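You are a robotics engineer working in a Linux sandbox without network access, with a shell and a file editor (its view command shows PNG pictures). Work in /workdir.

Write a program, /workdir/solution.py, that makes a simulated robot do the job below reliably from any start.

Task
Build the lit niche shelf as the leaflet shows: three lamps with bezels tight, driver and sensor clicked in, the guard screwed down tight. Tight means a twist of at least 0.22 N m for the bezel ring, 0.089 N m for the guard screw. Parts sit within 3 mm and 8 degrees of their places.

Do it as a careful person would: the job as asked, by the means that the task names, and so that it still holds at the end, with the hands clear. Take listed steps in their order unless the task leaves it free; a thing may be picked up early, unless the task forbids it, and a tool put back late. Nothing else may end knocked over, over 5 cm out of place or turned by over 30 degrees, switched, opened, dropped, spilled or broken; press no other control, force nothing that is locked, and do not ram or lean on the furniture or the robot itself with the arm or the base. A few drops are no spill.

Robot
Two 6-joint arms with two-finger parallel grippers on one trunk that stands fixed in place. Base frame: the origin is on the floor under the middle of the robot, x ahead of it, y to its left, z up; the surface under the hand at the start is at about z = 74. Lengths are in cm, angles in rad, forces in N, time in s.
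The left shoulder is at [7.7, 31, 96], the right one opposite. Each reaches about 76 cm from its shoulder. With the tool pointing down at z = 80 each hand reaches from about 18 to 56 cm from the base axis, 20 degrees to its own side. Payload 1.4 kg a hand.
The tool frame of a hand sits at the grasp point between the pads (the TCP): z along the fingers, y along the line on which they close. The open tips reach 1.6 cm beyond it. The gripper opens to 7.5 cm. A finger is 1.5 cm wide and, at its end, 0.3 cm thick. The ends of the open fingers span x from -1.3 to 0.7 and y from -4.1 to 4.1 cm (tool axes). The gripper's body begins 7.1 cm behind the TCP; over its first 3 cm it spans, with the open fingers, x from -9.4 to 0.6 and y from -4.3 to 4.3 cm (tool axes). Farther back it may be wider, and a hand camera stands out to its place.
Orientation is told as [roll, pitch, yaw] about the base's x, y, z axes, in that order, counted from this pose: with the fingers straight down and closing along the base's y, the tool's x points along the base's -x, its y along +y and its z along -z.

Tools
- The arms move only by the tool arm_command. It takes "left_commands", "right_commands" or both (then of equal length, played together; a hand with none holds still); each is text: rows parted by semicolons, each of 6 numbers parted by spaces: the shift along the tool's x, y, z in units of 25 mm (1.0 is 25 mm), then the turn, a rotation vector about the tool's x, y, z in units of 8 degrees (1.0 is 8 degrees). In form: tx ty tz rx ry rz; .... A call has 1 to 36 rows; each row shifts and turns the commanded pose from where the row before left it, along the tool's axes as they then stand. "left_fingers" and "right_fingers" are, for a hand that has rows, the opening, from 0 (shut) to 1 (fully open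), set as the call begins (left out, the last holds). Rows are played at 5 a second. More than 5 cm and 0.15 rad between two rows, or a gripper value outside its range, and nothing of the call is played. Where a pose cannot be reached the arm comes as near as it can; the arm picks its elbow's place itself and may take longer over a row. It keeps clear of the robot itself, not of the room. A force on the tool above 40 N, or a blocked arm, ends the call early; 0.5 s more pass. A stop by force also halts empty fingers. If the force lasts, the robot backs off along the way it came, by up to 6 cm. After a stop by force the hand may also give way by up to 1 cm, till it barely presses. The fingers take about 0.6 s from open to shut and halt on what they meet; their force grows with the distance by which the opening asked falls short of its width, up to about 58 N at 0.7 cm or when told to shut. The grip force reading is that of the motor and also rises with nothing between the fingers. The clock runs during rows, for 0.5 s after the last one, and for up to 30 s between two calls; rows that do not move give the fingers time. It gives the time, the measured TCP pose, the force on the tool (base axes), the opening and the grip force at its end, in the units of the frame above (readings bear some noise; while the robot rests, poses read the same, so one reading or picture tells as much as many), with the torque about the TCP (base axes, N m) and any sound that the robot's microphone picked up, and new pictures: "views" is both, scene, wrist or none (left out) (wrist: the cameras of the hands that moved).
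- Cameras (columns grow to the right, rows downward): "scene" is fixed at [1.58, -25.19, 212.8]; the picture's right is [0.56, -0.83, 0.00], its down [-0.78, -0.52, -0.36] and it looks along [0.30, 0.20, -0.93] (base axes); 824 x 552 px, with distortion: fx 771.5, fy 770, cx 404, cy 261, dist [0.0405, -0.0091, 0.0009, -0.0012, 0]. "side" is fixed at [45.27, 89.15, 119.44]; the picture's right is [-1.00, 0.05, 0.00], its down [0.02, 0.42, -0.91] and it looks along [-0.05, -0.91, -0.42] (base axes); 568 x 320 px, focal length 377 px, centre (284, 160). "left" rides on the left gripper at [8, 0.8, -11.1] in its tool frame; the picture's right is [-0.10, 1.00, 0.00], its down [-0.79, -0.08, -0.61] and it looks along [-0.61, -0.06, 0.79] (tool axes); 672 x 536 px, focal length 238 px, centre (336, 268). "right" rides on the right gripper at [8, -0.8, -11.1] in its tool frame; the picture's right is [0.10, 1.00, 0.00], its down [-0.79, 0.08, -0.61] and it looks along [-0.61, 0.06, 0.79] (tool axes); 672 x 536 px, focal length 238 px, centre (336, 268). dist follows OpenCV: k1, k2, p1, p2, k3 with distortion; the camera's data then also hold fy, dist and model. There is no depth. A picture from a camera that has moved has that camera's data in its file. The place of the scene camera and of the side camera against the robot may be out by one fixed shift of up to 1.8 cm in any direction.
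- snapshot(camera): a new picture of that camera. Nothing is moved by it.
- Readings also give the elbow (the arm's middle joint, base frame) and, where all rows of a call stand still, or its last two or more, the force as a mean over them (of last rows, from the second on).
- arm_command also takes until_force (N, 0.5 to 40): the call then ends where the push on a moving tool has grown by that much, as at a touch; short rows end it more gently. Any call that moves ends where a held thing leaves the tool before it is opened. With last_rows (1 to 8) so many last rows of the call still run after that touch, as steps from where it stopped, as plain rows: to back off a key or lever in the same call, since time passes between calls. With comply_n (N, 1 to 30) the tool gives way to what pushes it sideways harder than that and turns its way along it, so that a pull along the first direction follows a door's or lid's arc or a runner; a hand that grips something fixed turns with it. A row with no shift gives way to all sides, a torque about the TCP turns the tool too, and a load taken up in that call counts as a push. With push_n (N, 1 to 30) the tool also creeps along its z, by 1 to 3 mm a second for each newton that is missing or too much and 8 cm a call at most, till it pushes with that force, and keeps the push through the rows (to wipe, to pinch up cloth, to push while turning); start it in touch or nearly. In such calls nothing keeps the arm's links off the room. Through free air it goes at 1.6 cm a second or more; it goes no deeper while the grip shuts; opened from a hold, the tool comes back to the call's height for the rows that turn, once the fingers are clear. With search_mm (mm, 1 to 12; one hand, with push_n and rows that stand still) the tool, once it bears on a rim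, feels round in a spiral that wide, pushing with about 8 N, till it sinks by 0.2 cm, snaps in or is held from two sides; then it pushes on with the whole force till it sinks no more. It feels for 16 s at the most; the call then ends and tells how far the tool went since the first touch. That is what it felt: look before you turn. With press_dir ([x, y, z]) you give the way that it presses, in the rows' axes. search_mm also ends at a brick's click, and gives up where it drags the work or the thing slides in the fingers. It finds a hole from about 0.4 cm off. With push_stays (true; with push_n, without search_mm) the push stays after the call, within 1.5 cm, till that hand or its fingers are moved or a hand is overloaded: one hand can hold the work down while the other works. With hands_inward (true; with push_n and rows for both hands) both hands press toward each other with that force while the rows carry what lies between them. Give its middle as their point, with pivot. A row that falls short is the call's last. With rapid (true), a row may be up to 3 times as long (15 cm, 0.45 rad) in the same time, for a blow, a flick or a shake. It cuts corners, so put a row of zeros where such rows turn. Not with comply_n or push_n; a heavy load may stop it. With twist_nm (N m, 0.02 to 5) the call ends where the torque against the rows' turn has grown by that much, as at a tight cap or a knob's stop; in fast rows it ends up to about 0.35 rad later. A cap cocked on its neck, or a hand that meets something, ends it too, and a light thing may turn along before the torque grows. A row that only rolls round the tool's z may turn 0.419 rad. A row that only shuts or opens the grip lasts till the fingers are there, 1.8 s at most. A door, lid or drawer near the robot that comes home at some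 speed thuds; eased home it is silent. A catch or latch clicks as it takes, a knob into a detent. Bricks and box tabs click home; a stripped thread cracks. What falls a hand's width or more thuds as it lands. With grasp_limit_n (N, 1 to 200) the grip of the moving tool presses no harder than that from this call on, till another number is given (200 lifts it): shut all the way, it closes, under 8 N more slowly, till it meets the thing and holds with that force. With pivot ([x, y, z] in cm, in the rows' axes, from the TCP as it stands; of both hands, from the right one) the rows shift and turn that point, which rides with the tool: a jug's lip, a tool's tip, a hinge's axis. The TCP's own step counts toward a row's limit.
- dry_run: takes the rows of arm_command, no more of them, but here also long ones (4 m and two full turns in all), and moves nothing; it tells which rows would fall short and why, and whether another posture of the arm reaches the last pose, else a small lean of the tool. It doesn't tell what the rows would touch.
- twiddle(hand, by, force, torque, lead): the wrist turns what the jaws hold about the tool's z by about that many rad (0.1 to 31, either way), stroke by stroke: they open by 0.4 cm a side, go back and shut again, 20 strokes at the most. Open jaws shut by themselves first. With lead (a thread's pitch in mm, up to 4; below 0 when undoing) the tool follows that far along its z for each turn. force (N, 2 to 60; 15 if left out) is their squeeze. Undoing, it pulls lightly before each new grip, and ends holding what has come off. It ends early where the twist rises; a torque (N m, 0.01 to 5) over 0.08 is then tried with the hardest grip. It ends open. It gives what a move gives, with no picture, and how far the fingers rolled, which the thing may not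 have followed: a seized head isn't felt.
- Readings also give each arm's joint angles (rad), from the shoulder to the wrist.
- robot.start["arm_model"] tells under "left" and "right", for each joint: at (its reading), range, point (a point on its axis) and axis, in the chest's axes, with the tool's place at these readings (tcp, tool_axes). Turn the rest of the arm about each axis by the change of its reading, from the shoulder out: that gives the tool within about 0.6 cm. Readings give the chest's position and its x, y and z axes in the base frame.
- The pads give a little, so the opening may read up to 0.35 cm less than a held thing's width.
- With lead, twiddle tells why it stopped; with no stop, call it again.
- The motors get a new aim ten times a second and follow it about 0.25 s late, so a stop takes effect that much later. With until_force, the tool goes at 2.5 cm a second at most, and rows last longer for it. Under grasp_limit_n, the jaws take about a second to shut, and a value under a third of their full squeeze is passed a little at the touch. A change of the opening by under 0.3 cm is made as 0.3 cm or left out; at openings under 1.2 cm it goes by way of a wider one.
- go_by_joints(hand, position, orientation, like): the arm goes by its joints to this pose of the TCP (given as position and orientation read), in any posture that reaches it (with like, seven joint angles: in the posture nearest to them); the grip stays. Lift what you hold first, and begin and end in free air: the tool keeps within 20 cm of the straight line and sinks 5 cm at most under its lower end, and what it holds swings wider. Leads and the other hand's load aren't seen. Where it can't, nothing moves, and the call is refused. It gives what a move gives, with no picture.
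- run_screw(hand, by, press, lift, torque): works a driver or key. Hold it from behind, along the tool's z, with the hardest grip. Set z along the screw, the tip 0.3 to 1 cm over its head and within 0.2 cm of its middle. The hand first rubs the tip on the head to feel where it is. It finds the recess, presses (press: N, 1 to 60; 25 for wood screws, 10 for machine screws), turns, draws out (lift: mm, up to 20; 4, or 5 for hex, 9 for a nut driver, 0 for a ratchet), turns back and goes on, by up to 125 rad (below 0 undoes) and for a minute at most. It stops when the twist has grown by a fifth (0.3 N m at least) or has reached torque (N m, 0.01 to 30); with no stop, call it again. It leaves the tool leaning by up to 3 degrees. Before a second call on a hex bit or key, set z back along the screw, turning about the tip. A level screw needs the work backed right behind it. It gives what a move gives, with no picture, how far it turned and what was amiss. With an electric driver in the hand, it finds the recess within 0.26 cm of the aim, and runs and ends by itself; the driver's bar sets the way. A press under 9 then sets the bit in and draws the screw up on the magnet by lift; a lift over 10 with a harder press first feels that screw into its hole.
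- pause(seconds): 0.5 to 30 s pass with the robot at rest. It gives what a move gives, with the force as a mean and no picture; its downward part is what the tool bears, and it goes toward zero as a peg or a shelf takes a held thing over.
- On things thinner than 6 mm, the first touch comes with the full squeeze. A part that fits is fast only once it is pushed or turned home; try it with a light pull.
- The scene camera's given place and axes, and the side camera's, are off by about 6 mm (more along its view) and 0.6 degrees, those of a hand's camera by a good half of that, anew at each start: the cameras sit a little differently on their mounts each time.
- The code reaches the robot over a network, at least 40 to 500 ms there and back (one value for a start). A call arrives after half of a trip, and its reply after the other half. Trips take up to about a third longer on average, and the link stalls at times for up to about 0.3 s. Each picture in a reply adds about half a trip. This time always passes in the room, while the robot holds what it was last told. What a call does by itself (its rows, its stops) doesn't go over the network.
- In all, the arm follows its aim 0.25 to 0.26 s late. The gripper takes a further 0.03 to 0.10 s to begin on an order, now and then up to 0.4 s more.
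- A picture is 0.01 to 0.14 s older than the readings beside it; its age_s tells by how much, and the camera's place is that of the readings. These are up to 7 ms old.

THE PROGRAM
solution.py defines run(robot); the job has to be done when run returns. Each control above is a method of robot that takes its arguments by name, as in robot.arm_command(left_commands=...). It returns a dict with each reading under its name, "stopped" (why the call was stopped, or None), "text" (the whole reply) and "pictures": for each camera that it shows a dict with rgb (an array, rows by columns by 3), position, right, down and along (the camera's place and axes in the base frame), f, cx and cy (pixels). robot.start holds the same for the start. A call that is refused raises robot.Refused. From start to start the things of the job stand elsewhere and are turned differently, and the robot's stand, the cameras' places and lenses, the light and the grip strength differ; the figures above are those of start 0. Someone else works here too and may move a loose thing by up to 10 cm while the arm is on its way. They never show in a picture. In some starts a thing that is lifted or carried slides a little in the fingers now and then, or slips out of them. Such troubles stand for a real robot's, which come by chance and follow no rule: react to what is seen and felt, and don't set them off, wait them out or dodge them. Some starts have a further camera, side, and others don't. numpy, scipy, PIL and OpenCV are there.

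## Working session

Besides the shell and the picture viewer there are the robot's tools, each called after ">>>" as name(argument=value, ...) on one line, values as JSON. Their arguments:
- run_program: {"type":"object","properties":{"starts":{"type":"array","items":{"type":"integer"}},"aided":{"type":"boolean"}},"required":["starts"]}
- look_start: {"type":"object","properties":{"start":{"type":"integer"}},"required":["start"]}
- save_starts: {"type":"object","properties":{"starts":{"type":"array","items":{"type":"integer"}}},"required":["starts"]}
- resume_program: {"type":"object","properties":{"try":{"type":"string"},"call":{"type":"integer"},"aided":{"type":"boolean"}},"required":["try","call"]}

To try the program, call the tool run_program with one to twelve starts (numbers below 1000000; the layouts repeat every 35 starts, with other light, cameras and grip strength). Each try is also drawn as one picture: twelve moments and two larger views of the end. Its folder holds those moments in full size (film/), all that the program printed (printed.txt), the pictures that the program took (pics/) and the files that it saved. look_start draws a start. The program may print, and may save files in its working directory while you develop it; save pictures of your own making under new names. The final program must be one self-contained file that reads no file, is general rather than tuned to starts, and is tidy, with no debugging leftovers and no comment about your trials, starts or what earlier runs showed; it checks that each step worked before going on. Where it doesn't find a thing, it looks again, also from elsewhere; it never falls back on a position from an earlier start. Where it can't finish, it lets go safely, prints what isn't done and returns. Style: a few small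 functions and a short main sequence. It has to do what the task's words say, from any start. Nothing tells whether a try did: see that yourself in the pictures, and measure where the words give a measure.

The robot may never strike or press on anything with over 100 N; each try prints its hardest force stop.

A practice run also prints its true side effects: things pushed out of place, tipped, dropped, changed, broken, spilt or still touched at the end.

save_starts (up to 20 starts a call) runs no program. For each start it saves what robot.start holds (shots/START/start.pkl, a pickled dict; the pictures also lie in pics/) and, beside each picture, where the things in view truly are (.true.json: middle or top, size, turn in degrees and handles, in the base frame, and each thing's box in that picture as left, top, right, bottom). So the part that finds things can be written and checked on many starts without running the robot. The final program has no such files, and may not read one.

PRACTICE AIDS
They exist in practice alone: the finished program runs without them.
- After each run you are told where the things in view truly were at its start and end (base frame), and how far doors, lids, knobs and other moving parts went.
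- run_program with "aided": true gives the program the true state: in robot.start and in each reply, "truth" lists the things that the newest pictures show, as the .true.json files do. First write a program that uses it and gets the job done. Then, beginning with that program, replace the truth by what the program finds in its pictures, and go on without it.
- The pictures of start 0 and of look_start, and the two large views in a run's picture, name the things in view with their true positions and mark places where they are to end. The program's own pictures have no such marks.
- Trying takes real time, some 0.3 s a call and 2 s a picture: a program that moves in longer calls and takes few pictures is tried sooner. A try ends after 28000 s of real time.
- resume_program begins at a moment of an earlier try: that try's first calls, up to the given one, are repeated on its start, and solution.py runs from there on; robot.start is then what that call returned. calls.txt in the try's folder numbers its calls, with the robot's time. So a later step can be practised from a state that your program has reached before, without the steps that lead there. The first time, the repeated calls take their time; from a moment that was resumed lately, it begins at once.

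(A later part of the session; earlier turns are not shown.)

```bash
cd /workdir && cat src/i_skills.py
```

```text
# ---------------------------------------------------------------- finding, taking and putting down

def side_by_side(arm, T, width):
    """Pictures from left and right of a pose of the tool. As the hand doesn't turn, they tell heights well."""
    for side in (-1, 1):
        arm.travel(arm.within_reach(move(*3.5 * side * T[:3, 1] * [1, 1, 0]) @ T, 0.2), width=width)
        yield arm.look()


def examine_screw(rig, arm, point):
    """A screw near this point as two pictures show it, with its score."""
    sights = []
    for view in side_by_side(arm, arm.viewpoint(point), OPEN):
        sights.append((view.eye, spot_screw(view, np.r_[point[:2], rig.surface(point)], 1.4 if sights else 2.4)))
        score, T = max(sights[-1][1], key=lambda match: match[0])
        trace("picture", "examine", arm, view, Part(SCREW, T))
        point = Part(SCREW, T).middle
        if score < 0.3:
            return score, Part(SCREW, T)
    scores = np.mean([[score for score, _ in matches] for _, matches in sights], 0)
    part = Part(SCREW, None)
    for eye, matches in sights:
        part.pose = matches[np.argmax(scores)][1]
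        settle(rig, part, eye)
    return scores.max(), part


def examine(rig, guess):
    """Have a close look at a place where a part may be; gives the part, or None."""
    kind, arm = guess.kind, rig.use(rig.nearest(guess.middle))
    if kind is SCREW:
        score, part = examine_screw(rig, arm, guess.middle)
    else:
        arm.travel(arm.viewpoint(guess.middle), width=OPEN)
        view, foot = arm.look(), np.r_[guess.middle[:2], rig.surface(guess.middle)]
        fit = search_part(view, kind, kind.resting(move(), foot) if kind.lying else guess.pose)
        score, part = fit.share, Part(kind, fit.pose)
        trace("picture", "examine", arm, view, part)
        if kind.lying:
            settle(rig, part, view.eye)
    trace("examine", kind.name, arm.side, guess.middle, round(score, 2), part.middle - guess.middle, "tilt", np.degrees(tilt_of(part.pose)).round())
    done = any(other.kind is kind and norm(other.middle - part.middle) < 1.5 for other in rig.on_shelf())
    if kind is SCREW and norm((carry(rig.trays[1], SENSOR_CUP) - part.middle)[:2]) < 1.3:
        return None  # the empty cup looks like a screw's head
    return part if score > (0.35 if kind is SCREW else 0.7) and not done else None


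def find(rig, kind):
    """A loose part of a kind, seen from close by. Those that were missed before come last."""
    for closely in (False, True):
        rig.survey(closely)
        guesses = [part for part in rig.strays + rig.loose if part.kind is kind]
        for guess in sorted(guesses, key=lambda part: sum(part.distance(T[:3, 3]) < 2 for T in rig.misses) // 2):
            rig.strays = [part for part in rig.strays if part is not guess]
            part = examine(rig, guess)
            if part:
                return part
    raise Trouble(f"no loose {kind.name} is in sight")


def follow(rig, arm, part, views, reach):
    """Correct the pose of a part by the newest of these pictures."""
    trace("picture", "high" if len(views) == 1 else "hover", arm, views[-1], part)
    part.pose = rig.sight_shelf(arm, views[-1]) if part.kind is SHELF else track(views, part, reach)
    if part.kind.lying:
        settle(rig, part, views[-1].eye)


def approach(rig, arm, part, grasp):
    """Bring the open fingers just over a part, looking at it on the way."""
    kind, views, part.sightings = part.kind, [], []
    high = raised(part.pose @ grasp, kind.depth + 4 + 7 * kind.lying * max(-(part.pose @ grasp)[2, 0], 0) / 1.4)
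    if kind.lying:
        for view in side_by_side(arm, high, opening(kind)):
            views.append(view)
            follow(rig, arm, part, views, 1.4)
        arm.travel(raised(part.pose @ grasp, 3))
    else:
        arm.travel(arm.within_reach(high), width=opening(kind))
        views.append(arm.look())
        follow(rig, arm, part, views, 1.4)
    arm.rehearse(raised(part.pose @ grasp, kind.depth + 0.7), within=0.1, tries=2)
    if kind is not SHELF and not kind.lying:
        follow(rig, arm, part, views + [arm.look()], 0.6)


def pick(rig, arm, part, grasp):
    """Take a part; gives whether it sits in the fingers as planned."""
    kind = part.kind
    rig.misses.append(part.pose @ grasp)
    rig.strays = [part] * (kind is not SHELF) + rig.strays
    approach(rig, rig.use(arm), part, grasp)
    goal, grazing = part.pose @ grasp, kind is SCREW and part.pose[2, 2] < 0.9
    miss = arm.lower(raised(goal, -0.45 * grazing), kind.depth + 0.7 + 0.45 * grazing)
    trace("lowered", miss * [10, 10, 10, 57, 57, 57])
    if miss[2] > 0.2 and not grazing:
        arm.send([arm.aim_at(raised(goal, -min(miss[2], 0.5)))], rest=1)
    if (arm.pose - goal)[2, 3] > 0.5:
        raise Trouble(f"the fingers met something beside the {kind.name}")
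    goal = raised(goal, (arm.pose - goal)[2, 3] * grazing)
    held = move(*carry(inv(arm.pose), goal[:3, 3]) * [1, 0, 1]) @ inv(grasp)
    arm.shut(45 if kind in (SCREW, SHELF) else 30)
    trace("shut", arm.width, arm.squeeze)
    firm = abs(arm.width - kind.width) < 0.2 + 0.02 * kind.width
    if not firm and not (kind is SCREW and arm.width > 0.25):
        raise Trouble(f"the fingers did not get the {kind.name}")
    arm.load, arm.weight = Part(kind, held), kind.weight
    rig.strays = [other for other in rig.strays if other is not part]
    rig.misses.pop()
    on_head = kind is SCREW and not grazing and part.pose[2, 3] < rig.surface(part.middle) + 1.15
    return firm and not on_head


def check_hold(arm):
    if not arm.holds:
        raise Trouble(f"the {arm.load.kind.name} slipped out of the fingers")


def let_go(rig, arm):
    """Open the fingers and go up; gives the part where it should now be."""
    part = Part(arm.load.kind, arm.pose @ arm.load.pose)
    arm.load, arm.weight = None, 0.0
    rig.strays.insert(0, part)
    arm.press(0)
    arm.open(opening(part.kind))
    arm.straight(arm.within_reach(raised(arm.pose, part.kind.depth + 2.5)), step=1.0)
    return part


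def put(rig, arm, T=None):
    """Put the load down in this pose, or else at a free place nearby."""
    kind = arm.load.kind
    if T is None:
        ground = Ground(rig)
        places = np.array([T for point in ground.free_places(kind, arm.pose[:3, 3]) for T in rests(kind, point)])
        T = places[np.argmin(costs(arm, ground, places @ inv(arm.load.pose), opening(kind)))]
    arm.straight(arm.within_reach(raised(arm.pose, 2)), step=1.0)
    arm.travel(raised(T @ inv(arm.load.pose), 3))
    check_hold(arm)
    arm.lower(raised(T @ inv(arm.load.pose), -0.4), 1.0)
    let_go(rig, arm)


def shove(rig, ground, ways):
    """Slide the shut fingertips along the best of these ways, each a cost, a first point and a shift; gives the shift."""
    turns = np.array([hand_at(0 * Z, yaw, tilt) @ turn(roll * Z) @ move(z=-1.75) for yaw in np.arange(24) * PI / 12
                      for tilt in (0, 0.3, 0.6, 0.8, 0.95, 1.05) for roll in (0, -PI / 2, PI / 2)])
    options = [(cost + sum(costs(arm, ground, move(*point) @ turns, 0, 0.6) for point in (first, first + shift + Z)),
                arm, first, shift) for arm in rig.arms for cost, first, shift in ways]
    total, arm, first, shift = min(options, key=lambda option: option[0].min())
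    trace("shove", arm.side, first, shift, total.min().round(1), np.degrees(PI - tilt_of(turns[np.argmin(total)])).round())
    if np.isinf(total.min()):
        raise Trouble("no hand reaches far enough")
    start = move(*first) @ turns[np.argmin(total)]
    rig.use(arm).travel(raised(start, 3), width=0, grasp_limit_n=12)
    arm.rehearse(raised(start, 2), within=0.2, tries=1)
    trace("shove down", 10 * arm.lower(raised(start, -0.8), 2.5)[:3])
    arm.straight(move(*shift) @ raised(start, -0.8), step=0.5, rest=1)
    trace("shove end", 10 * (arm.pose - move(*shift) @ start)[:3, 3])
    arm.straight(arm.within_reach(raised(arm.pose, 3)))
    return shift


def drag(rig, part):
    """Draw a part that no hand can take toward a better place, with the fingertips on its top."""
    ground, ways = Ground(rig, part), []
    top = np.r_[part.middle[:2], carry(part.pose, part.kind.outline())[:, 2].max()]
    for angle in np.arange(18) * PI / 9:
        way = np.array([np.cos(angle), np.sin(angle), 0])
        path = top + np.outer(np.arange(1, 8 + part.kind.radius), way)
        remote = abs(norm(abs(top[:2] + 6 * way[:2]) - [6, 30]) - 38) + 3 * max(0, 3 - carry(inv(rig.edge), path[-1])[0])
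        uphill = 2 * (ground.under(path) > rig.surface(top) + 0.3).sum()
        ways += [(2 * (remote + uphill) - behind, top - behind * way, 6 * way)
                 for behind in ((0.7,) if part.kind.lying else (-1.2, 0, 1.2))]
    rig.misses.append(part.pose)
    rig.strays.insert(0, Part(part.kind, move(*0.8 * shove(rig, ground, ways)) @ part.pose))


def open_corner(rig, part):
    """If a screw lies in the corner between the table and a tray, push that tray aside; gives whether it did."""
    if part.kind is not SCREW or any(part.distance(point) < 3.5 for point in rig.corners):
        return False
    for n, tray in enumerate(rig.trays):
        at = carry(inv(tray), part.middle)
        if at[2] < 0.1 and gap(tray, TRAY, part.middle) < 1.5:
            axis = np.argmax(abs(at[:2]) - TRAY)
            out, along = np.sign(at[axis]) * np.eye(3)[axis], np.eye(3)[1 - axis]
            ways = [(abs(x) / 5, carry(tray, (TRAY[axis] + 1.6) * out + x * along - 0.2 * Z), -4.5 * tray[:3, :3] @ out)
                    for x in span(10, 1) if 3 < abs(x - at[1 - axis]) < 7]
            rig.trays[n] = move(*0.5 * shove(rig, Ground(rig, part), ways)) @ tray
            rig.corners.append(part.middle)
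            rig.strays.insert(0, part)
            return True
    return False


# ---------------------------------------------------------------- fitting

def sight(rig, arm, seat):
    """Look at the load and the shelf; gives the pose of the tool at which the load would be in its seat."""
    view = arm.look()
    check_hold(arm)
    trace("picture", "sight", arm, view, Part(arm.load.kind, arm.pose @ arm.load.pose))
    arm.load.pose = track_load(view, arm.pose, arm.load)
    return rig.sight_shelf(arm, view) @ seat @ inv(arm.load.pose)


def off_seat(arm, goal):
    """How far the load is over its seat, and how far it is turned from it."""
    here, there = arm.pose @ arm.load.pose, goal @ arm.load.pose
    trace("off seat", (here - there)[:3, 3] * 10, step_of(inv(there) @ here)[3:] * 57)
    return (here - there)[2, 3], norm(step_of(inv(there) @ here)[3:5])


def wiggle(arm, goal, radius, twist):
    """Slide the load round in a spiral while it bears on the rim."""
    part, t = goal @ arm.load.pose, np.arange(1, 25) / 24
    path = [move(*radius * min(k + 0.3, 1) * np.array([np.cos(6 * PI * k), np.sin(6 * PI * k), 0]))
            @ part @ turn(twist * np.sin(10 * PI * k) * Z) @ inv(arm.load.pose) for k in t]
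    arm.send([arm.aim_at(T) for T in path + [goal]], rest=1)


def bring(rig, arm, seat):
    """Carry the load over a seat; gives the seat, turned as is best for the hand and as high as the load stays at first."""
    kind = arm.load.kind
    seats = likes(kind, raised(seat, kind.short))
    seat = seats[np.argmin(fitting_costs(rig, arm, Ground(rig), rig.shelf @ seats @ inv(arm.load.pose), kind))]
    arm.straight(arm.within_reach(raised(arm.pose, 2)), step=1.0)
    arm.travel(raised(rig.shelf @ seat @ inv(arm.load.pose), kind.entry - kind.short + 1.5))
    return seat


NUDGES = 0.13 * np.array([[0, 0], [0, 0], [1, 0], [-1, 0], [0, 1], [0, -1]])


def insert(rig, arm, seat):
    """Bring the load down into its seat."""
    kind, goal = arm.load.kind, sight(rig, arm, seat)
    rim = kind.entry - kind.short
    for nudge in NUDGES:
        arm.rehearse(raised(goal, rim + 0.5))
        goal = sight(rig, arm, seat)
        aim = move(*goal[:3, :2] @ nudge) @ raised(goal, -0.25)
        arm.lower(aim, rim + 0.55)
        if off_seat(arm, goal)[0] > 0.2:
            wiggle(arm, aim, 0.3, 0.03 * bool(kind.ways))
        goal = sight(rig, arm, seat)
        height, lean = off_seat(arm, goal)
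        if height < 0.3 and lean < 0.07:
            return
    raise Trouble(f"the {kind.name} does not go in")


def insert_screw(rig, arm, seat):
    """Tap the screw on the guard's tab, then where the hole should be, till it sinks deeper than on the tab."""
    goal, heights = sight(rig, arm, seat), []
    ways = np.c_[np.cross(goal[:3, 1], Z), goal[:3, 1]] * [[1], [1], [0]]
    for nudge in [[0, 0.5], *NUDGES, [0.26, 0], [-0.26, 0]]:
        arm.rehearse(raised(move(*ways @ nudge) @ goal, 0.9), tries=2)
        goal = sight(rig, arm, seat)
        arm.lower(raised(move(*ways @ nudge) @ goal, -0.5), 1.4)
        heights.append(off_seat(arm, sight(rig, arm, seat))[0])
        if heights[-1] < heights[0] - 0.13:
            return
    raise Trouble("the guard screw does not go in")


def check_seat(rig, arm, kind, seat, over=0.0):
    """See that a part sits in its seat, or this far over it."""
    view = arm.look()
    want = rig.sight_shelf(arm, view, Part(kind, rig.shelf @ raised(seat, over))) @ raised(seat, over)
    view.pose = arm.pose @ arm.mount
    trace("picture", "check", arm, view, Part(kind, want))
    T = track([view], Part(kind, want), 0.6)
    shift, turned = on_level(view, T[:3, 3], want[2, 3]) - want[:3, 3], step_of(inv(want) @ T)[3:]
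    trace("check", kind.name, shift * 10, (T - want)[2, 3] * 10, turned * 57)
    if norm(shift) > (0.2 if kind is SCREW else 0.3) or norm(turned) > 0.12:
        raise Trouble(f"the {kind.name} does not sit right")


def click_in(rig, kind, seat, offset):
    """Press a part home with the shut fingers."""
    point = carry(rig.shelf @ raised(seat, kind.short), offset)
    arm = rig.use(rig.nearest(point))
    way = point[:2] - arm.shoulder
    hand = hand_at(1.55 * Z, np.arctan2(way[1], way[0]))
    arm.travel(raised(move(*point) @ hand, 2.5), width=0, grasp_limit_n=12)
    goal = move(*carry(rig.sight_shelf(arm, arm.look()) @ raised(seat, kind.short), offset)) @ hand
    arm.rehearse(raised(goal, 0.6))
    arm.lower(raised(goal, -0.3), 0.4)
    arm.clicked = False
    for force in (8, 15, 21, 26, 30, 34, 38, 41, 44, 47, 50):
        arm.press(force, goal)
        trace("press", force, (arm.pose - goal)[:3, 3] * 10, arm.reply[arm.side + "_contact_force"], arm.clicked)
        if arm.clicked:
            break
    arm.press(0, goal)
    arm.straight(raised(goal, 3), width=OPEN)
    if not arm.clicked:
        raise Trouble(f"the {kind.name} does not click in")
    return arm


def longest_stroke(rig, point, yaws):
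    """The arm that can turn the farthest over a point without a break, and the yaws of that turn."""
    poses, runs = np.array([hand_at(point, yaw) for yaw in yaws]), []
    for arm in sorted(rig.arms, key=lambda arm: norm(point[:2] - arm.shoulder)):
        good = np.flatnonzero((arm.margins(poses) - [0, 0, 0.06, 0, 0, 0.1, 0]).min(-1) > 0.04)
        runs += [(arm, yaws[run[:27]]) for run in np.split(good, np.flatnonzero(np.diff(good) > 1) + 1)]
    return max(runs, key=lambda run: len(run[1]))


class Wrench:
    """A hand that turns a ring or a screw clockwise, stroke by stroke, with its fingers this far down the part's sides."""

    def __init__(self, rig, part, yaws, depth):
        self.rig, self.part, self.kind, self.tool = rig, part, part.kind, (1.55 - depth) * Z
        self.width, self.turned, self.strokes = min(part.kind.width * 1.2 + 0.65, OPEN), 0.0, 0
        self.arm, self.yaws = longest_stroke(rig, carry(rig.shelf @ part.pose, self.tool), yaws)
        arm, hover = rig.use(self.arm), depth + part.kind.short + 0.5
        arm.travel(hand_at(carry(rig.shelf @ part.pose, self.tool + 3 * Z), self.yaws[len(self.yaws) // 2]), width=self.width)
        self.centre()
        start = hand_at(self.point, self.yaws[0])
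        arm.travel(raised(start, 3))
        arm.rehearse(raised(start, hover), within=0.1, tries=2)
        arm.lower(start, hover)

    def centre(self):
        """Look where the part is now, as the shelf may slide."""
        covered = Part(self.kind, self.rig.shelf @ raised(self.part.pose, self.kind.short))
        view = self.arm.look()
        self.point = carry(self.rig.sight_shelf(self.arm, view, covered) @ self.part.pose, self.tool)
        trace("picture", "centre", self.arm, view, covered)
        trace("centre", self.point * 10, np.degrees(yaw_of(self.rig.shelf)).round(1))

    def aims(self, yaws, push=0.0):
        return np.array([self.arm.aim_at(hand_at(self.point, yaw), push) for yaw in yaws])

    def come_back(self, done):
        """Roll back with open fingers. The wrist's lean, which would stick where the grip left it, runs in from one side."""
        for _ in range(3):
            aims = self.aims(np.r_[self.yaws[done:0:-1], self.yaws[0] - [0.06, 0.02, 0, 0]])
            aims[:, 4] -= np.linspace(0.035, 0, len(aims))
            with suppress(Stopped):
                self.arm.send(aims)
            miss, done = self.arm.pose[:2, 3] - self.point[:2], 3
            self.arm.bias[:2] -= 0.5 * np.clip(miss, -0.4, 0.4)
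            trace("    back", miss * 10)
            if norm(miss) < 0.25:
                break

    def stroke(self, grip, push, **stop):
        """Grip, turn, let go and come back; gives whether the twist stopped the turn."""
        arm, stalled = self.arm, False
        arm.shut(grip)
        trace("stroke", round(self.turned, 1), arm.width, arm.squeeze, (arm.pose[:3, 3] - self.point) * 10, arm.reply[arm.side + "_ft_torque"][2])
        if abs(arm.width - self.kind.width) > 0.25:
            raise Trouble(f"the fingers did not get the {self.kind.name}")
        try:
            arm.send(self.aims(self.yaws, push), **stop)
        except Stopped:
            stalled = "torque" in (arm.reply["stopped"] or "")
        done = int(np.argmin(abs(wrap(self.yaws - yaw_of(arm.pose @ DOWN)))))
        trace("     end", round(self.yaws[0] - self.yaws[done], 1), arm.width, arm.squeeze, (arm.pose[:3, 3] - self.point) * 10, arm.reply[arm.side + "_ft_torque"][2], "lag", round(1000 * (arm.aim - arm.q)[5] * arm.sign), stalled)
        self.turned, self.strokes = self.turned + self.yaws[0] - self.yaws[done], self.strokes + 1
        with suppress(Stopped):
            arm.send(self.aims(self.yaws[[done, done]]), width=self.width)
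        if self.strokes % 3 == 0 or stalled:
            self.centre()
        self.come_back(done)
        return stalled

    def leave(self):
        self.arm.straight(raised(self.arm.pose, 4), step=1.0)
        self.arm.jump(raised(self.arm.pose, 0.5))


def tighten_bezel(rig, part):
    wrench, stalls = Wrench(rig, part, np.arange(3.4, -3.4, -0.13), 1.2), 0
    while stalls < 2:
        if wrench.turned > 32:
            raise Trouble("the bezel ring does not get tight")
        stalls = stalls + 1 if wrench.stroke(26, 4, twist_nm=0.33) else 0
    return wrench


def tighten_screw(rig, part):
    facing = wrap(yaw_of(rig.shelf) + PI * (part.pose[0, 3] < POCKET[0]))
    wrench = Wrench(rig, part, facing - span(1.43, 0.13), 0.5)
    while wrench.turned < 48:
        wrench.stroke(45 if wrench.turned < 40 else 200, 2)
    return wrench
```

```bash
cd /workdir && cat src/b_vision.py src/c_models.py
```

```text
# ---------------------------------------------------------------- pictures and edge models

class View:
    """A picture with the pose of its camera and a mask of what the gripper leaves free."""

    def __init__(self, picture, pose=None):
        self.rgb = picture["rgb"]
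        self.image = cv2.GaussianBlur(self.rgb.astype(np.float32), (0, 0), 0.6)
        self.free = np.ones(self.rgb.shape[:2], np.float32)
        self.focal = np.array([picture["f"], picture.get("fy", picture["f"])])
        self.centre = np.array([picture["cx"], picture["cy"]]) - 0.5
        self.dist = picture.get("dist")
        if pose is None:
            pose = move(*picture["position"])
            axes = np.array([picture["right"], picture["down"], picture["along"]]).T
            pose[:3, :3] = Rotation.from_matrix(axes).as_matrix()
        self.pose = pose

    @property
    def eye(self):
        return self.pose[:3, 3]

    def project(self, points):
        local = (points - self.eye) @ self.pose[:3, :3]
        u = local[..., :2] / np.maximum(local[..., 2:], 0.01)
        if self.dist is not None:
            k1, k2, p1, p2, k3 = self.dist
            x, y = u[..., 0], u[..., 1]
            r = x * x + y * y
            g = 1 + r * (k1 + r * (k2 + r * k3))
            u = np.stack([x * g + 2 * p1 * x * y + p2 * (r + 2 * x * x),
                          y * g + p1 * (r + 2 * y * y) + 2 * p2 * x * y], -1)
        return u * self.focal + self.centre

    def hide(self, points, margin=2):
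        """Mask the outline of these points."""
        hull = cv2.convexHull(np.clip(self.project(points), -3000, 3000).round().astype(np.int32))
        cv2.fillConvexPoly(self.free, hull, 0)
        cv2.polylines(self.free, [hull], True, 0, 2 * margin + 1)


def sample(image, pixels):
    """The image at these places; zero outside it."""
    flat = np.asarray(pixels, np.float32).reshape(-1, 2)
    padded = np.r_[flat, np.zeros((-len(flat) % 512, 2), np.float32)].reshape(-1, 512, 2)
    out = cv2.remap(image, padded, None, cv2.INTER_LINEAR).reshape((-1,) + image.shape[2:])
    return out[:len(flat)].reshape(pixels.shape[:-1] + image.shape[2:])


# An edge model has a row for each point: place, direction along the edge, direction across it,
# and the mix of red, green and blue that rises in that direction.
LIGHTER = np.array([0.6, 0.4, 0.0])
BLUER = np.array([0.0, 0.0, 1.0])
PALER = np.array([-1.15, 0.75, 0.75])


def arc(centre, radius, rises, n=32, start=0.0, end=2 * PI):
    a = start + (np.arange(n) + 0.5) / n * (end - start)
    out = np.c_[np.cos(a), np.sin(a), 0 * a]
    return np.c_[centre + radius * out, np.cross(Z, out), out, np.tile(rises, (n, 1))]


def line(a, b, across, rises, step=0.5):
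    a, b = np.array(a, float), np.array(b, float)
    n = max(1, round(norm(b - a) / step))
    t = (np.arange(n)[:, None] + 0.5) / n
    return np.c_[a + t * (b - a), np.tile(np.r_[(b - a) / norm(b - a), across, rises], (n, 1))]


def rectangle(centre, x, y, rises, step=0.5, corner=0.15):
    c = np.array(centre, float)
    sides = [line(c + s * x * X - (y - corner) * Y, c + s * x * X + (y - corner) * Y, s * X, rises, step) for s in (-1, 1)]
    sides += [line(c + s * y * Y - (x - corner) * X, c + s * y * Y + (x - corner) * X, s * Y, rises, step) for s in (-1, 1)]
    return np.vstack(sides)


def drum(eye, radius, top, bottom, rises, n=36):
    """The outline of a cylinder about z, seen from `eye`."""
    facing = np.arctan2(eye[1], eye[0])
    half = np.arccos(min(1, radius / (norm(eye[:2]) + 1e-9)))
    rows = []
    for z, seen in ((top, eye[2] > top), (bottom, eye[2] < bottom)):
        a, b = (half, 2 * PI - half) if seen else (-half, half)
        rows.append(arc(z * Z, radius, rises, round(n * (b - a) / 2 / PI), facing + a, facing + b))
    if half > 0.5:
        for a in (facing - half, facing + half):
            out = np.array([np.cos(a), np.sin(a), 0])
            rows.append(line(radius * out + top * Z, radius * out + bottom * Z, out, rises, 2 * PI * radius / n))
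    return np.vstack(rows)


def placed(T, edges):
    return np.c_[carry(T, edges[:, :3]), edges[:, 3:6] @ T[:3, :3].T, edges[:, 6:9] @ T[:3, :3].T, edges[:, 9:]]


def unhidden(edges, eye, T, half, radius, height=3.0):
    """The edge points that a prism with its top at `T` leaves in sight."""
    points = carry(inv(T), edges[:, :3])
    ways = carry(inv(T), eye) - points
    rays = points + np.geomspace(0.1, 5, 20)[:, None, None] * ways / norm(ways)[:, None]
    return edges[~((gap(move(), half, rays) < radius) & (abs(rays[..., 2] + height / 2) < height / 2)).any(0)]


def draw_edges(view, edges, poses):
    """Pixel, direction along and direction across for each edge point, at one pose or a stack of poses."""
    R = np.swapaxes(poses[..., :3, :3], -1, -2)
    points = carry_all(poses, edges[:, :3])
    u = view.project(points)
    along = view.project(points + 0.01 * edges[:, 3:6] @ R) - u
    along /= norm(along)[..., None] + 1e-12
    across = along[..., ::-1] * [1, -1]
    outward = view.project(points + 0.01 * edges[:, 6:9] @ R) - u
    return u, along, across * np.sign((across * outward).sum(-1, keepdims=True))


def find_edges(view, edges, T, reach):
    """For each edge point the best matching edge within reach: its pixel, its normal and a weight."""
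    u, along, across = draw_edges(view, edges, T)
    s = np.arange(-reach - 1, reach + 1.01, 0.5)
    strip = u[:, None] + s[:, None] * across[:, None]
    colours = sum(sample(view.image, strip + k * along[:, None]) for k in (-1, 0, 1)) / 3
    level = (colours * edges[:, None, 9:]).sum(-1)
    rise = level[:, 2:] - level[:, :-2]
    before, at, after, s = rise[:, :-2], rise[:, 1:-1], rise[:, 2:], s[2:-2]
    peaks = at * (at >= before) * (at >= after) * (sample(view.free, strip[:, 2:-2]) > 0.9)
    best = np.arange(len(u)), np.argmax(peaks * np.exp(-0.5 * (s / reach) ** 2), 1)
    offset = s[best[1]] + 0.25 * (before - after)[best] / np.minimum((before - 2 * at + after)[best], -1e-6)
    seen = (sample(view.free, u) > 0.9) & (sample(view.free, u + 3 * across) + sample(view.free, u - 3 * across) > 0.9)
    weight = np.minimum(peaks[best] / 15, 1) * (peaks[best] > 2.5) * seen
    return u + np.where(weight > 0, offset, 0)[:, None] * across, across, weight, seen


class Fit:
    """The pose at which a model's edges follow those of the pictures, and how well they do.

    `model` gives the edges for a place of the eye in its own frame. The pose is held to `guess` within `spread`
    (shifts and turns along `axes`, else along the guess's own axes). Light areas may glare by a part of a pixel,
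    and the model's size may be off by the share `scale`.
    """

    def __init__(self, views, model, guess, spread, reaches=(5, 3, 2, 2), start=None, axes=None, scale=1e-4):
        T, flaws, turned = (guess if start is None else start), np.zeros(2), np.eye(8)
        if axes is not None:
            turned[:6, :6] = np.kron(np.eye(2), axes[:3, :3].T @ guess[:3, :3])
        prior = turned.T @ np.diag(1 / np.r_[spread, 0.15, scale] ** 2) @ turned
        for reach in reaches:
            self.edges = [model(carry(inv(T), view.eye)) for view in views]
            matches = [find_edges(view, edges, T, reach) for view, edges in zip(views, self.edges)]
            weight, seen = (np.concatenate([match[k] for match in matches]) for k in (2, 3))
            for k in range(3):
                rows = np.vstack([self.misses(*each, T) for each in zip(views, self.edges, matches)])
                J, miss = rows[:, :8], rows[:, 8] - rows[:, 6:8] @ flaws
                w = weight / (1 + (miss / max(0.45, reach / (1.5 + 1.5 * k))) ** 2) ** 2 / 0.5 ** 2
                back = np.r_[step_of(inv(T) @ guess), -flaws]
                change = np.linalg.solve(J.T @ (J * w[:, None]) + prior, J.T @ (w * miss) + prior @ back)
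                T, flaws = T @ pose_of(change[:6]), flaws + change[6:]
        self.pose = T
        self.agrees = (weight > 0) & (abs(miss) < 0.8)
        self.count = int(self.agrees.sum())
        self.share = self.count / max(seen.sum(), 1)
        self.score = (weight * np.exp(-(miss / 0.8) ** 2)).sum()

    @staticmethod
    def misses(view, edges, match, T):
        """For each edge point: how its miss depends on the pose, the glare and the size; then the miss."""
        found, across = match[:2]
        points = carry(T, edges[:, :3])
        u = view.project(points)
        slope = np.stack([((view.project(points + 1e-3 * a) - u) * across).sum(1) * 1e3 for a in T[:3, :3].T], 1)
        return np.c_[slope, np.cross(edges[:, :3], slope), np.sign(edges[:, 9:].sum(1)), (slope * edges[:, :3]).sum(1),
                     ((found - u) * across).sum(1)]


def edge_scores(view, edges, poses, blur=1.5):
    """How well the picture's edges follow the model at each of these poses."""
    u, _, across = draw_edges(view, edges, poses)
    image = cv2.GaussianBlur(view.image, (0, 0), blur)
    ahead, behind = u + blur * across, u - blur * across
    rise = ((sample(image, ahead) - sample(image, behind)) * edges[:, 9:]).sum(-1)
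    free = np.minimum(sample(view.free, ahead), sample(view.free, behind)) > 0.9
    return (np.tanh(rise / 20) * free).sum(-1)


# ---------------------------------------------------------------- shapes of the gripper and the shelf

CAMERA = {"left": pose_of([8.04, 0.785, -11.13, -0.496, -0.548, 1.601]),
          "right": pose_of([8.04, -0.785, -11.13, -0.533, -0.484, 1.415])}
FINGER_INSIDE = np.array([[0.45, 0.02, 1.55], [-0.55, 0.02, 1.51], [-0.87, 0.02, 1.27], [-1.11, 0.02, 0.92],
                          [-1.61, 0.03, 0.33], [-2.13, 0.04, -0.24], [-2.9, 0.09, -1.08], [-3.66, 0.15, -1.89],
                          [-4.43, 0.2, -2.74]])
FINGER_OUTSIDE = np.array([[0.52, 0.3, 1.34], [0.52, 0.43, 0.69], [0.53, 0.55, 0.0], [0.55, 0.69, -0.81],
                           [0.55, 0.83, -1.39], [0.58, 1.04, -1.93], [0.59, 1.43, -2.86], [0.58, 1.93, -4.04],
                           [0.55, 2.24, -4.71], [0.47, 2.5, -5.41]])
FINGER_ROOT = np.array([[0.5, 2.6, -7.0], [0.5, 0.3, -7.0], [-7.0, 0.3, -5.5]])


def on_finger(points, width, sign):
    return (np.asarray(points) + width / 2 * Y) * [1, sign, 1]


def hand_points(width):
    """Points on the fingers, the gripper's body and its camera."""
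    sides = ((1.55, -0.55, 0.3), (1.0, -1.05, 0.4), (0.2, -1.7, 0.55), (-1.1, -2.9, 0.8), (-2.8, -4.4, 1.4), (-5.5, -7, 2.5))
    finger = [p for z, x, y in sides for p in ([0.53, y, z], [x, 0.25, z], [0.53, 0, z])]
    body = [[x, y, -7.1] for x in (-9.4, -4.4, 0.6) for y in (-4.3, 0, 4.3)]
    camera = [[x, y, z] for x, z in ((10.8, -12.1), (9.1, -10.2), (6.6, -10.2)) for y in (-2.2, 0, 2.2)]
    return np.vstack([on_finger(finger, width, 1), on_finger(finger, width, -1), body, camera])


def finger_edges(width):
    rows = []
    for sign in (-1, 1):
        for outline, across in ((FINGER_INSIDE, -Y), (FINGER_OUTSIDE, Y)):
            p = on_finger(outline, width, sign)
            rows += [line(a, b, sign * across, LIGHTER, 0.2) for a, b in zip(p, p[1:])]
        rows.append(line(*on_finger([[0.51, 0.05, 1.55], [0.51, 0.25, 1.55]], width, sign), X + Z, LIGHTER, 0.07))
    return np.vstack(rows)


LAMPS = [np.array([x, -4.2, 0]) for x in (-9.6, 0, 9.6)]
KEY = np.array([0, 3.7, 0])
POCKET = np.array([-3.2, 4.8, 0])
SCREW_HOLES = [POCKET + 7.3 * s * X for s in (-1, 1)]
SENSOR_HOLE = np.array([10.8, 4.8, 0])
SHELF_TOP = TABLE + 2.8


def shelf_edges():
    rows = [arc(c, 2.635, LIGHTER) for c in LAMPS] + [arc(c + KEY, 0.315, LIGHTER, 8) for c in LAMPS]
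    rows += [arc(c, 0.21, LIGHTER, 8) for c in SCREW_HOLES] + [arc(SENSOR_HOLE, 0.81, LIGHTER, 16)]
    rows += [rectangle(POCKET, 5.535, 1.84, LIGHTER), rectangle([0, 0, 0], 15, 8.5, BLUER - 0.7 * X, 1.0, 0.5)]
    for s in (-1, 1):
        h = 0.155 * s
        rows += [line([a, 1.5 + h, 0], [b, 1.5 + h, 0], s * Y, -BLUER) for a, b in ((-9.2, -0.5), (0.5, 9.1))]
        rows += [line([x + h, a, 0], [x + h, b, 0], s * X, -BLUER, 0.3) for x, a, b in
                 ((-9.6, 0.1, 1.2), (0, 0.1, 1.2), (0, 1.8, 2.8), (9.6, 0.1, 1.2), (10.8, 1.8, 3.7))]
    return np.vstack(rows)


SHELF_EDGES = shelf_edges()


# ---------------------------------------------------------------- shapes of the parts; each has its top at z = 0

def housing_edges(eye):
    tab = [line([0.6 * s, 3.0, -1], [0.6 * s, 4.1, -1], s * X, -PALER, 0.14) for s in (-1, 1)]
    tab.append(line([-0.45, 4.2, -1], [0.45, 4.2, -1], Y, -PALER, 0.14))
    flange = arc([0, 0, -1], 2.88, -PALER, 48, PI / 2 + 0.25, 2.5 * PI - 0.25)
    return np.vstack([arc([0, 0, 0], 2.115, LIGHTER, 44), unhidden(np.vstack([flange] + tab), eye, move(), 0, 2.6)])


def module_edges(eye):
    marks = [rectangle([1.412 * s, 0, 0.01], 0.3, 0.11, LIGHTER, 0.12, 0.05) for s in (-1, 1)]
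    return np.vstack([arc([0, 0, 0], 2.092, -PALER, 44), arc([0, 0, 0.03], 0.875, BLUER, 24)] + marks)


def diffuser_edges(eye):
    return arc([0, 0, 0], 2.41, -PALER, 64)


def bezel_edges(eye):
    facing = np.arctan2(eye[1], eye[0])
    return np.vstack([drum(eye, 2.815, 0, -2.28, LIGHTER, 60), arc([0, 0, 0], 2.03, -LIGHTER, 16, facing - 1, facing + 1)])


def sensor_edges(eye):
    stem = unhidden(drum(eye, 0.76, -1.0, -2.2, -PALER, 24), eye, move(), 0, 1.15, 1.0)
    if eye[2] > 0:
        face = np.vstack([arc([0, 0, -0.06], 1.07, -PALER, 28), arc([0, 0, 0.02], 0.375, -BLUER + X, 20)])
        return face if eye[2] > 0.6 * norm(eye) else np.r_[face, stem]
    flange = unhidden(arc([0, 0, -1.0], 1.05, -PALER, 28), eye, move(z=-1.0), 0, 0.85, 1.2)
    return np.r_[flange, arc([0, 0, -2.2], 0.76, -LIGHTER, 24)]


def driver_edges(eye):
    return np.vstack([rectangle([0, 0, 0], 5.545, 1.82, -PALER), rectangle([3.73, 0, 0], 0.8, 0.4, BLUER, 0.15, 0.08)])


def guard_edges(eye):
    top = rectangle([0, 0, 0], 5.85, 2.12, -PALER)
    top = top[abs(top[:, 1]) > 1.1]
    wall = ((eye - top[:, :3]) * top[:, 6:9]).sum(1) > 2
    foot = placed(move(z=-1.3), top[wall])
    top[wall, 9:], foot[:, 9:] = -LIGHTER, LIGHTER
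    rows = [top, foot]
    for s in (-1, 1):
        rows += [line([x + 0.12 * s, -1.1, 0], [x + 0.12 * s, 1.1, 0], s * X, LIGHTER, 0.7) for x in span(4, 0.8)]
        rows += [line([x - 0.05, 1.3 * s, 0], [x + 0.05, 1.3 * s, 0], s * Y, LIGHTER) for x in span(4, 0.8)]
        tab = [line([6.1 * s, y, -1.15], [8.1 * s, y, -1.15], y / 0.95 * Y, -PALER, 0.3) for y in (-0.95, 0.95)]
        tab.append(line([8.2 * s, -0.8, -1.15], [8.2 * s, 0.8, -1.15], s * X, -PALER, 0.25))
        rows.append(unhidden(np.vstack(tab), eye, move(), (5.85, 2.15), 0.1))
    return np.vstack(rows)


def head_edges(eye):
    return arc([0, 0, -0.14], 0.39, -LIGHTER, 24)


# Colours as lightness and blueness over the table's wood, then how far each may be off.
BLACK, METAL, GREY = (-1.0, 0.33, 0.45, 0.17), (0.0, 0.31, 0.45, 0.12), (-0.25, 0.37, 0.25, 0.12)
WHITE, CREAM, YELLOW = (0.36, 0.3, 0.22, 0.12), (0.36, 0.15, 0.16, 0.07), (0.2, -0.85, 0.3, 0.6)
SENSOR_TOP = (0.3, 0.4, 0.35, 0.3)
TABLE_WOOD, SHADED, ORANGE = (-0.05, 0.0, 0.22, 0.12), (-0.4, 0.02, 0.6, 0.17), (-0.15, -0.22, 0.4, 0.14)


@dataclass(eq=False)
class Kind:
    """A kind of part. Seen from above it is a rectangle of half sides `half`, grown by `radius`."""
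    name: str
    radius: float
    height: float
    looks: list             # colours, each with the distances from the rectangle between which it shows
    edges: object
    width: float            # between the pads
    depth: float            # how far the fingers reach down its sides
    seats: list = ()        # where its top belongs on the shelf
    entry: float = 0.0      # how far over its seat it meets the rim of its hole
    short: float = 0.0      # how far over its seat it stays till it is pressed or turned home
    ways: int = 0           # in how many turns it fits; 0 for all
    half: tuple = (0, 0)
    handles: tuple = ((0, 0),)
    weight: float = 0.0
    leans: float = 0.0      # how far it may lean where it lies
    lying: float = 0.0      # its tilt when it lies on its side, if it is apt to
    profile: tuple = ()     # radius and depth of rings round it, unless it is as wide all the way down

    def outline(self):
        a = np.arange(16) * PI / 8 + 0.01
        out = np.c_[np.cos(a), np.sin(a)]
        rings = self.profile or ((self.radius, 0), (self.radius, self.height))
        return np.vstack([np.c_[r * out + np.sign(out) * self.half, 0 * a - depth] for r, depth in rings])

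    def resting(self, R, point):
        """The pose in which it rests on a point when it is turned like this."""
        middle = carry(R, -self.height / 2 * Z)
        return move(*point - np.r_[middle[:2], carry(R, self.outline())[:, 2].min()]) @ R

    def on_side(self, n, tilt=None):
        return [turn(a * Z) @ turn((self.lying if tilt is None else tilt) * Y) for a in np.arange(n) * 2 * PI / n]


def over(points, height):
    return [move(*point + height * Z) for point in points]


SHELF = Kind("shelf", 0.5, 2.8, [(ORANGE, 0, 0.3)], lambda eye: SHELF_EDGES, 4.68, 1.0,
             ways=1, half=(14.5, 8), handles=((0.1, 0.7),), weight=8.0)
HOUSING = Kind("lamp housing", 2.9, 2.6, [(BLACK, 0, 1.4), (METAL, 2.2, 2.6)], housing_edges, 4.86, 0.5,
               over(LAMPS, 1.2), 1.4, ways=1, leans=0.35)
MODULE = Kind("light module", 2.1, 2.4, [(YELLOW, 0, 0.6), (WHITE, 1.2, 1.8)], module_edges, 4.1, 0.75,
              over(LAMPS, 2.1), 1.5, ways=2, leans=0.8)
DIFFUSER = Kind("diffuser", 2.45, 1.2, [(CREAM, 0, 2.2)], diffuser_edges, 4.76, 0.8, over(LAMPS, 2.4), 0.9,
                leans=0.3)
BEZEL = Kind("bezel ring", 2.85, 2.3, [(BLACK, 2.0, 2.7), (SHADED, 3.6, 4.2)], bezel_edges, 5.62, 1.2,
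             over(LAMPS, 2.7), 2.0, 0.45, leans=0.3)
SENSOR = Kind("touch sensor", 1.1, 2.2, [(SENSOR_TOP, 0, 0.9), (SHADED, 1.6, 2.1), (SHADED, 1.6, 2.1)], sensor_edges,
              2.1, 0.55, over([SENSOR_HOLE], 1.0), 1.2, 0.25, leans=0.3, lying=1.45,
              profile=((1.1, 0), (1.1, 1.0), (0.76, 2.2)))
DRIVER = Kind("plug-in driver", 0.3, 3.2, [(WHITE, 0, 0.2)], driver_edges, 3.55, 0.8, over([POCKET], 1.0), 2.2, 0.25,
              ways=1, half=(5.2, 1.5), handles=((2.0, 0), (0, 0)), leans=0.4)
GUARD = Kind("driver guard", 0.3, 1.3, [(GREY, 0, 0.2)], guard_edges, 4.25, 0.95, over([POCKET], 1.3), 1.0,
             ways=2, half=(5.55, 1.85), handles=((0, 0), (3, 0), (-3, 0)), leans=0.3)
SCREW = Kind("guard screw", 0.4, 1.75, [], head_edges, 0.8, 0.33, over(SCREW_HOLES, 0.67), 1.25, 1.0, lying=1.39,
             profile=((0.2, 0), (0.4, 0.14), (0.4, 0.52), (0.2, 0.52), (0.2, 1.6), (0.1, 1.75)))
PARTS = [HOUSING, MODULE, DIFFUSER, BEZEL, SENSOR, DRIVER, GUARD, SCREW]


@dataclass(eq=False)
class Part:
    kind: Kind
    pose: np.ndarray
    sightings: list = field(default_factory=list)   # lines of sight through its top, as pairs of points

    @property
    def middle(self):
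        return carry(self.pose, -self.kind.height / 2 * Z)

    def distance(self, points):
        """How far these points lie outside it, seen from above."""
        centre = move(*self.middle) @ turn(yaw_of(self.pose) * Z)
        return np.maximum(gap(centre, self.kind.half, points) - self.kind.radius, 0)
```

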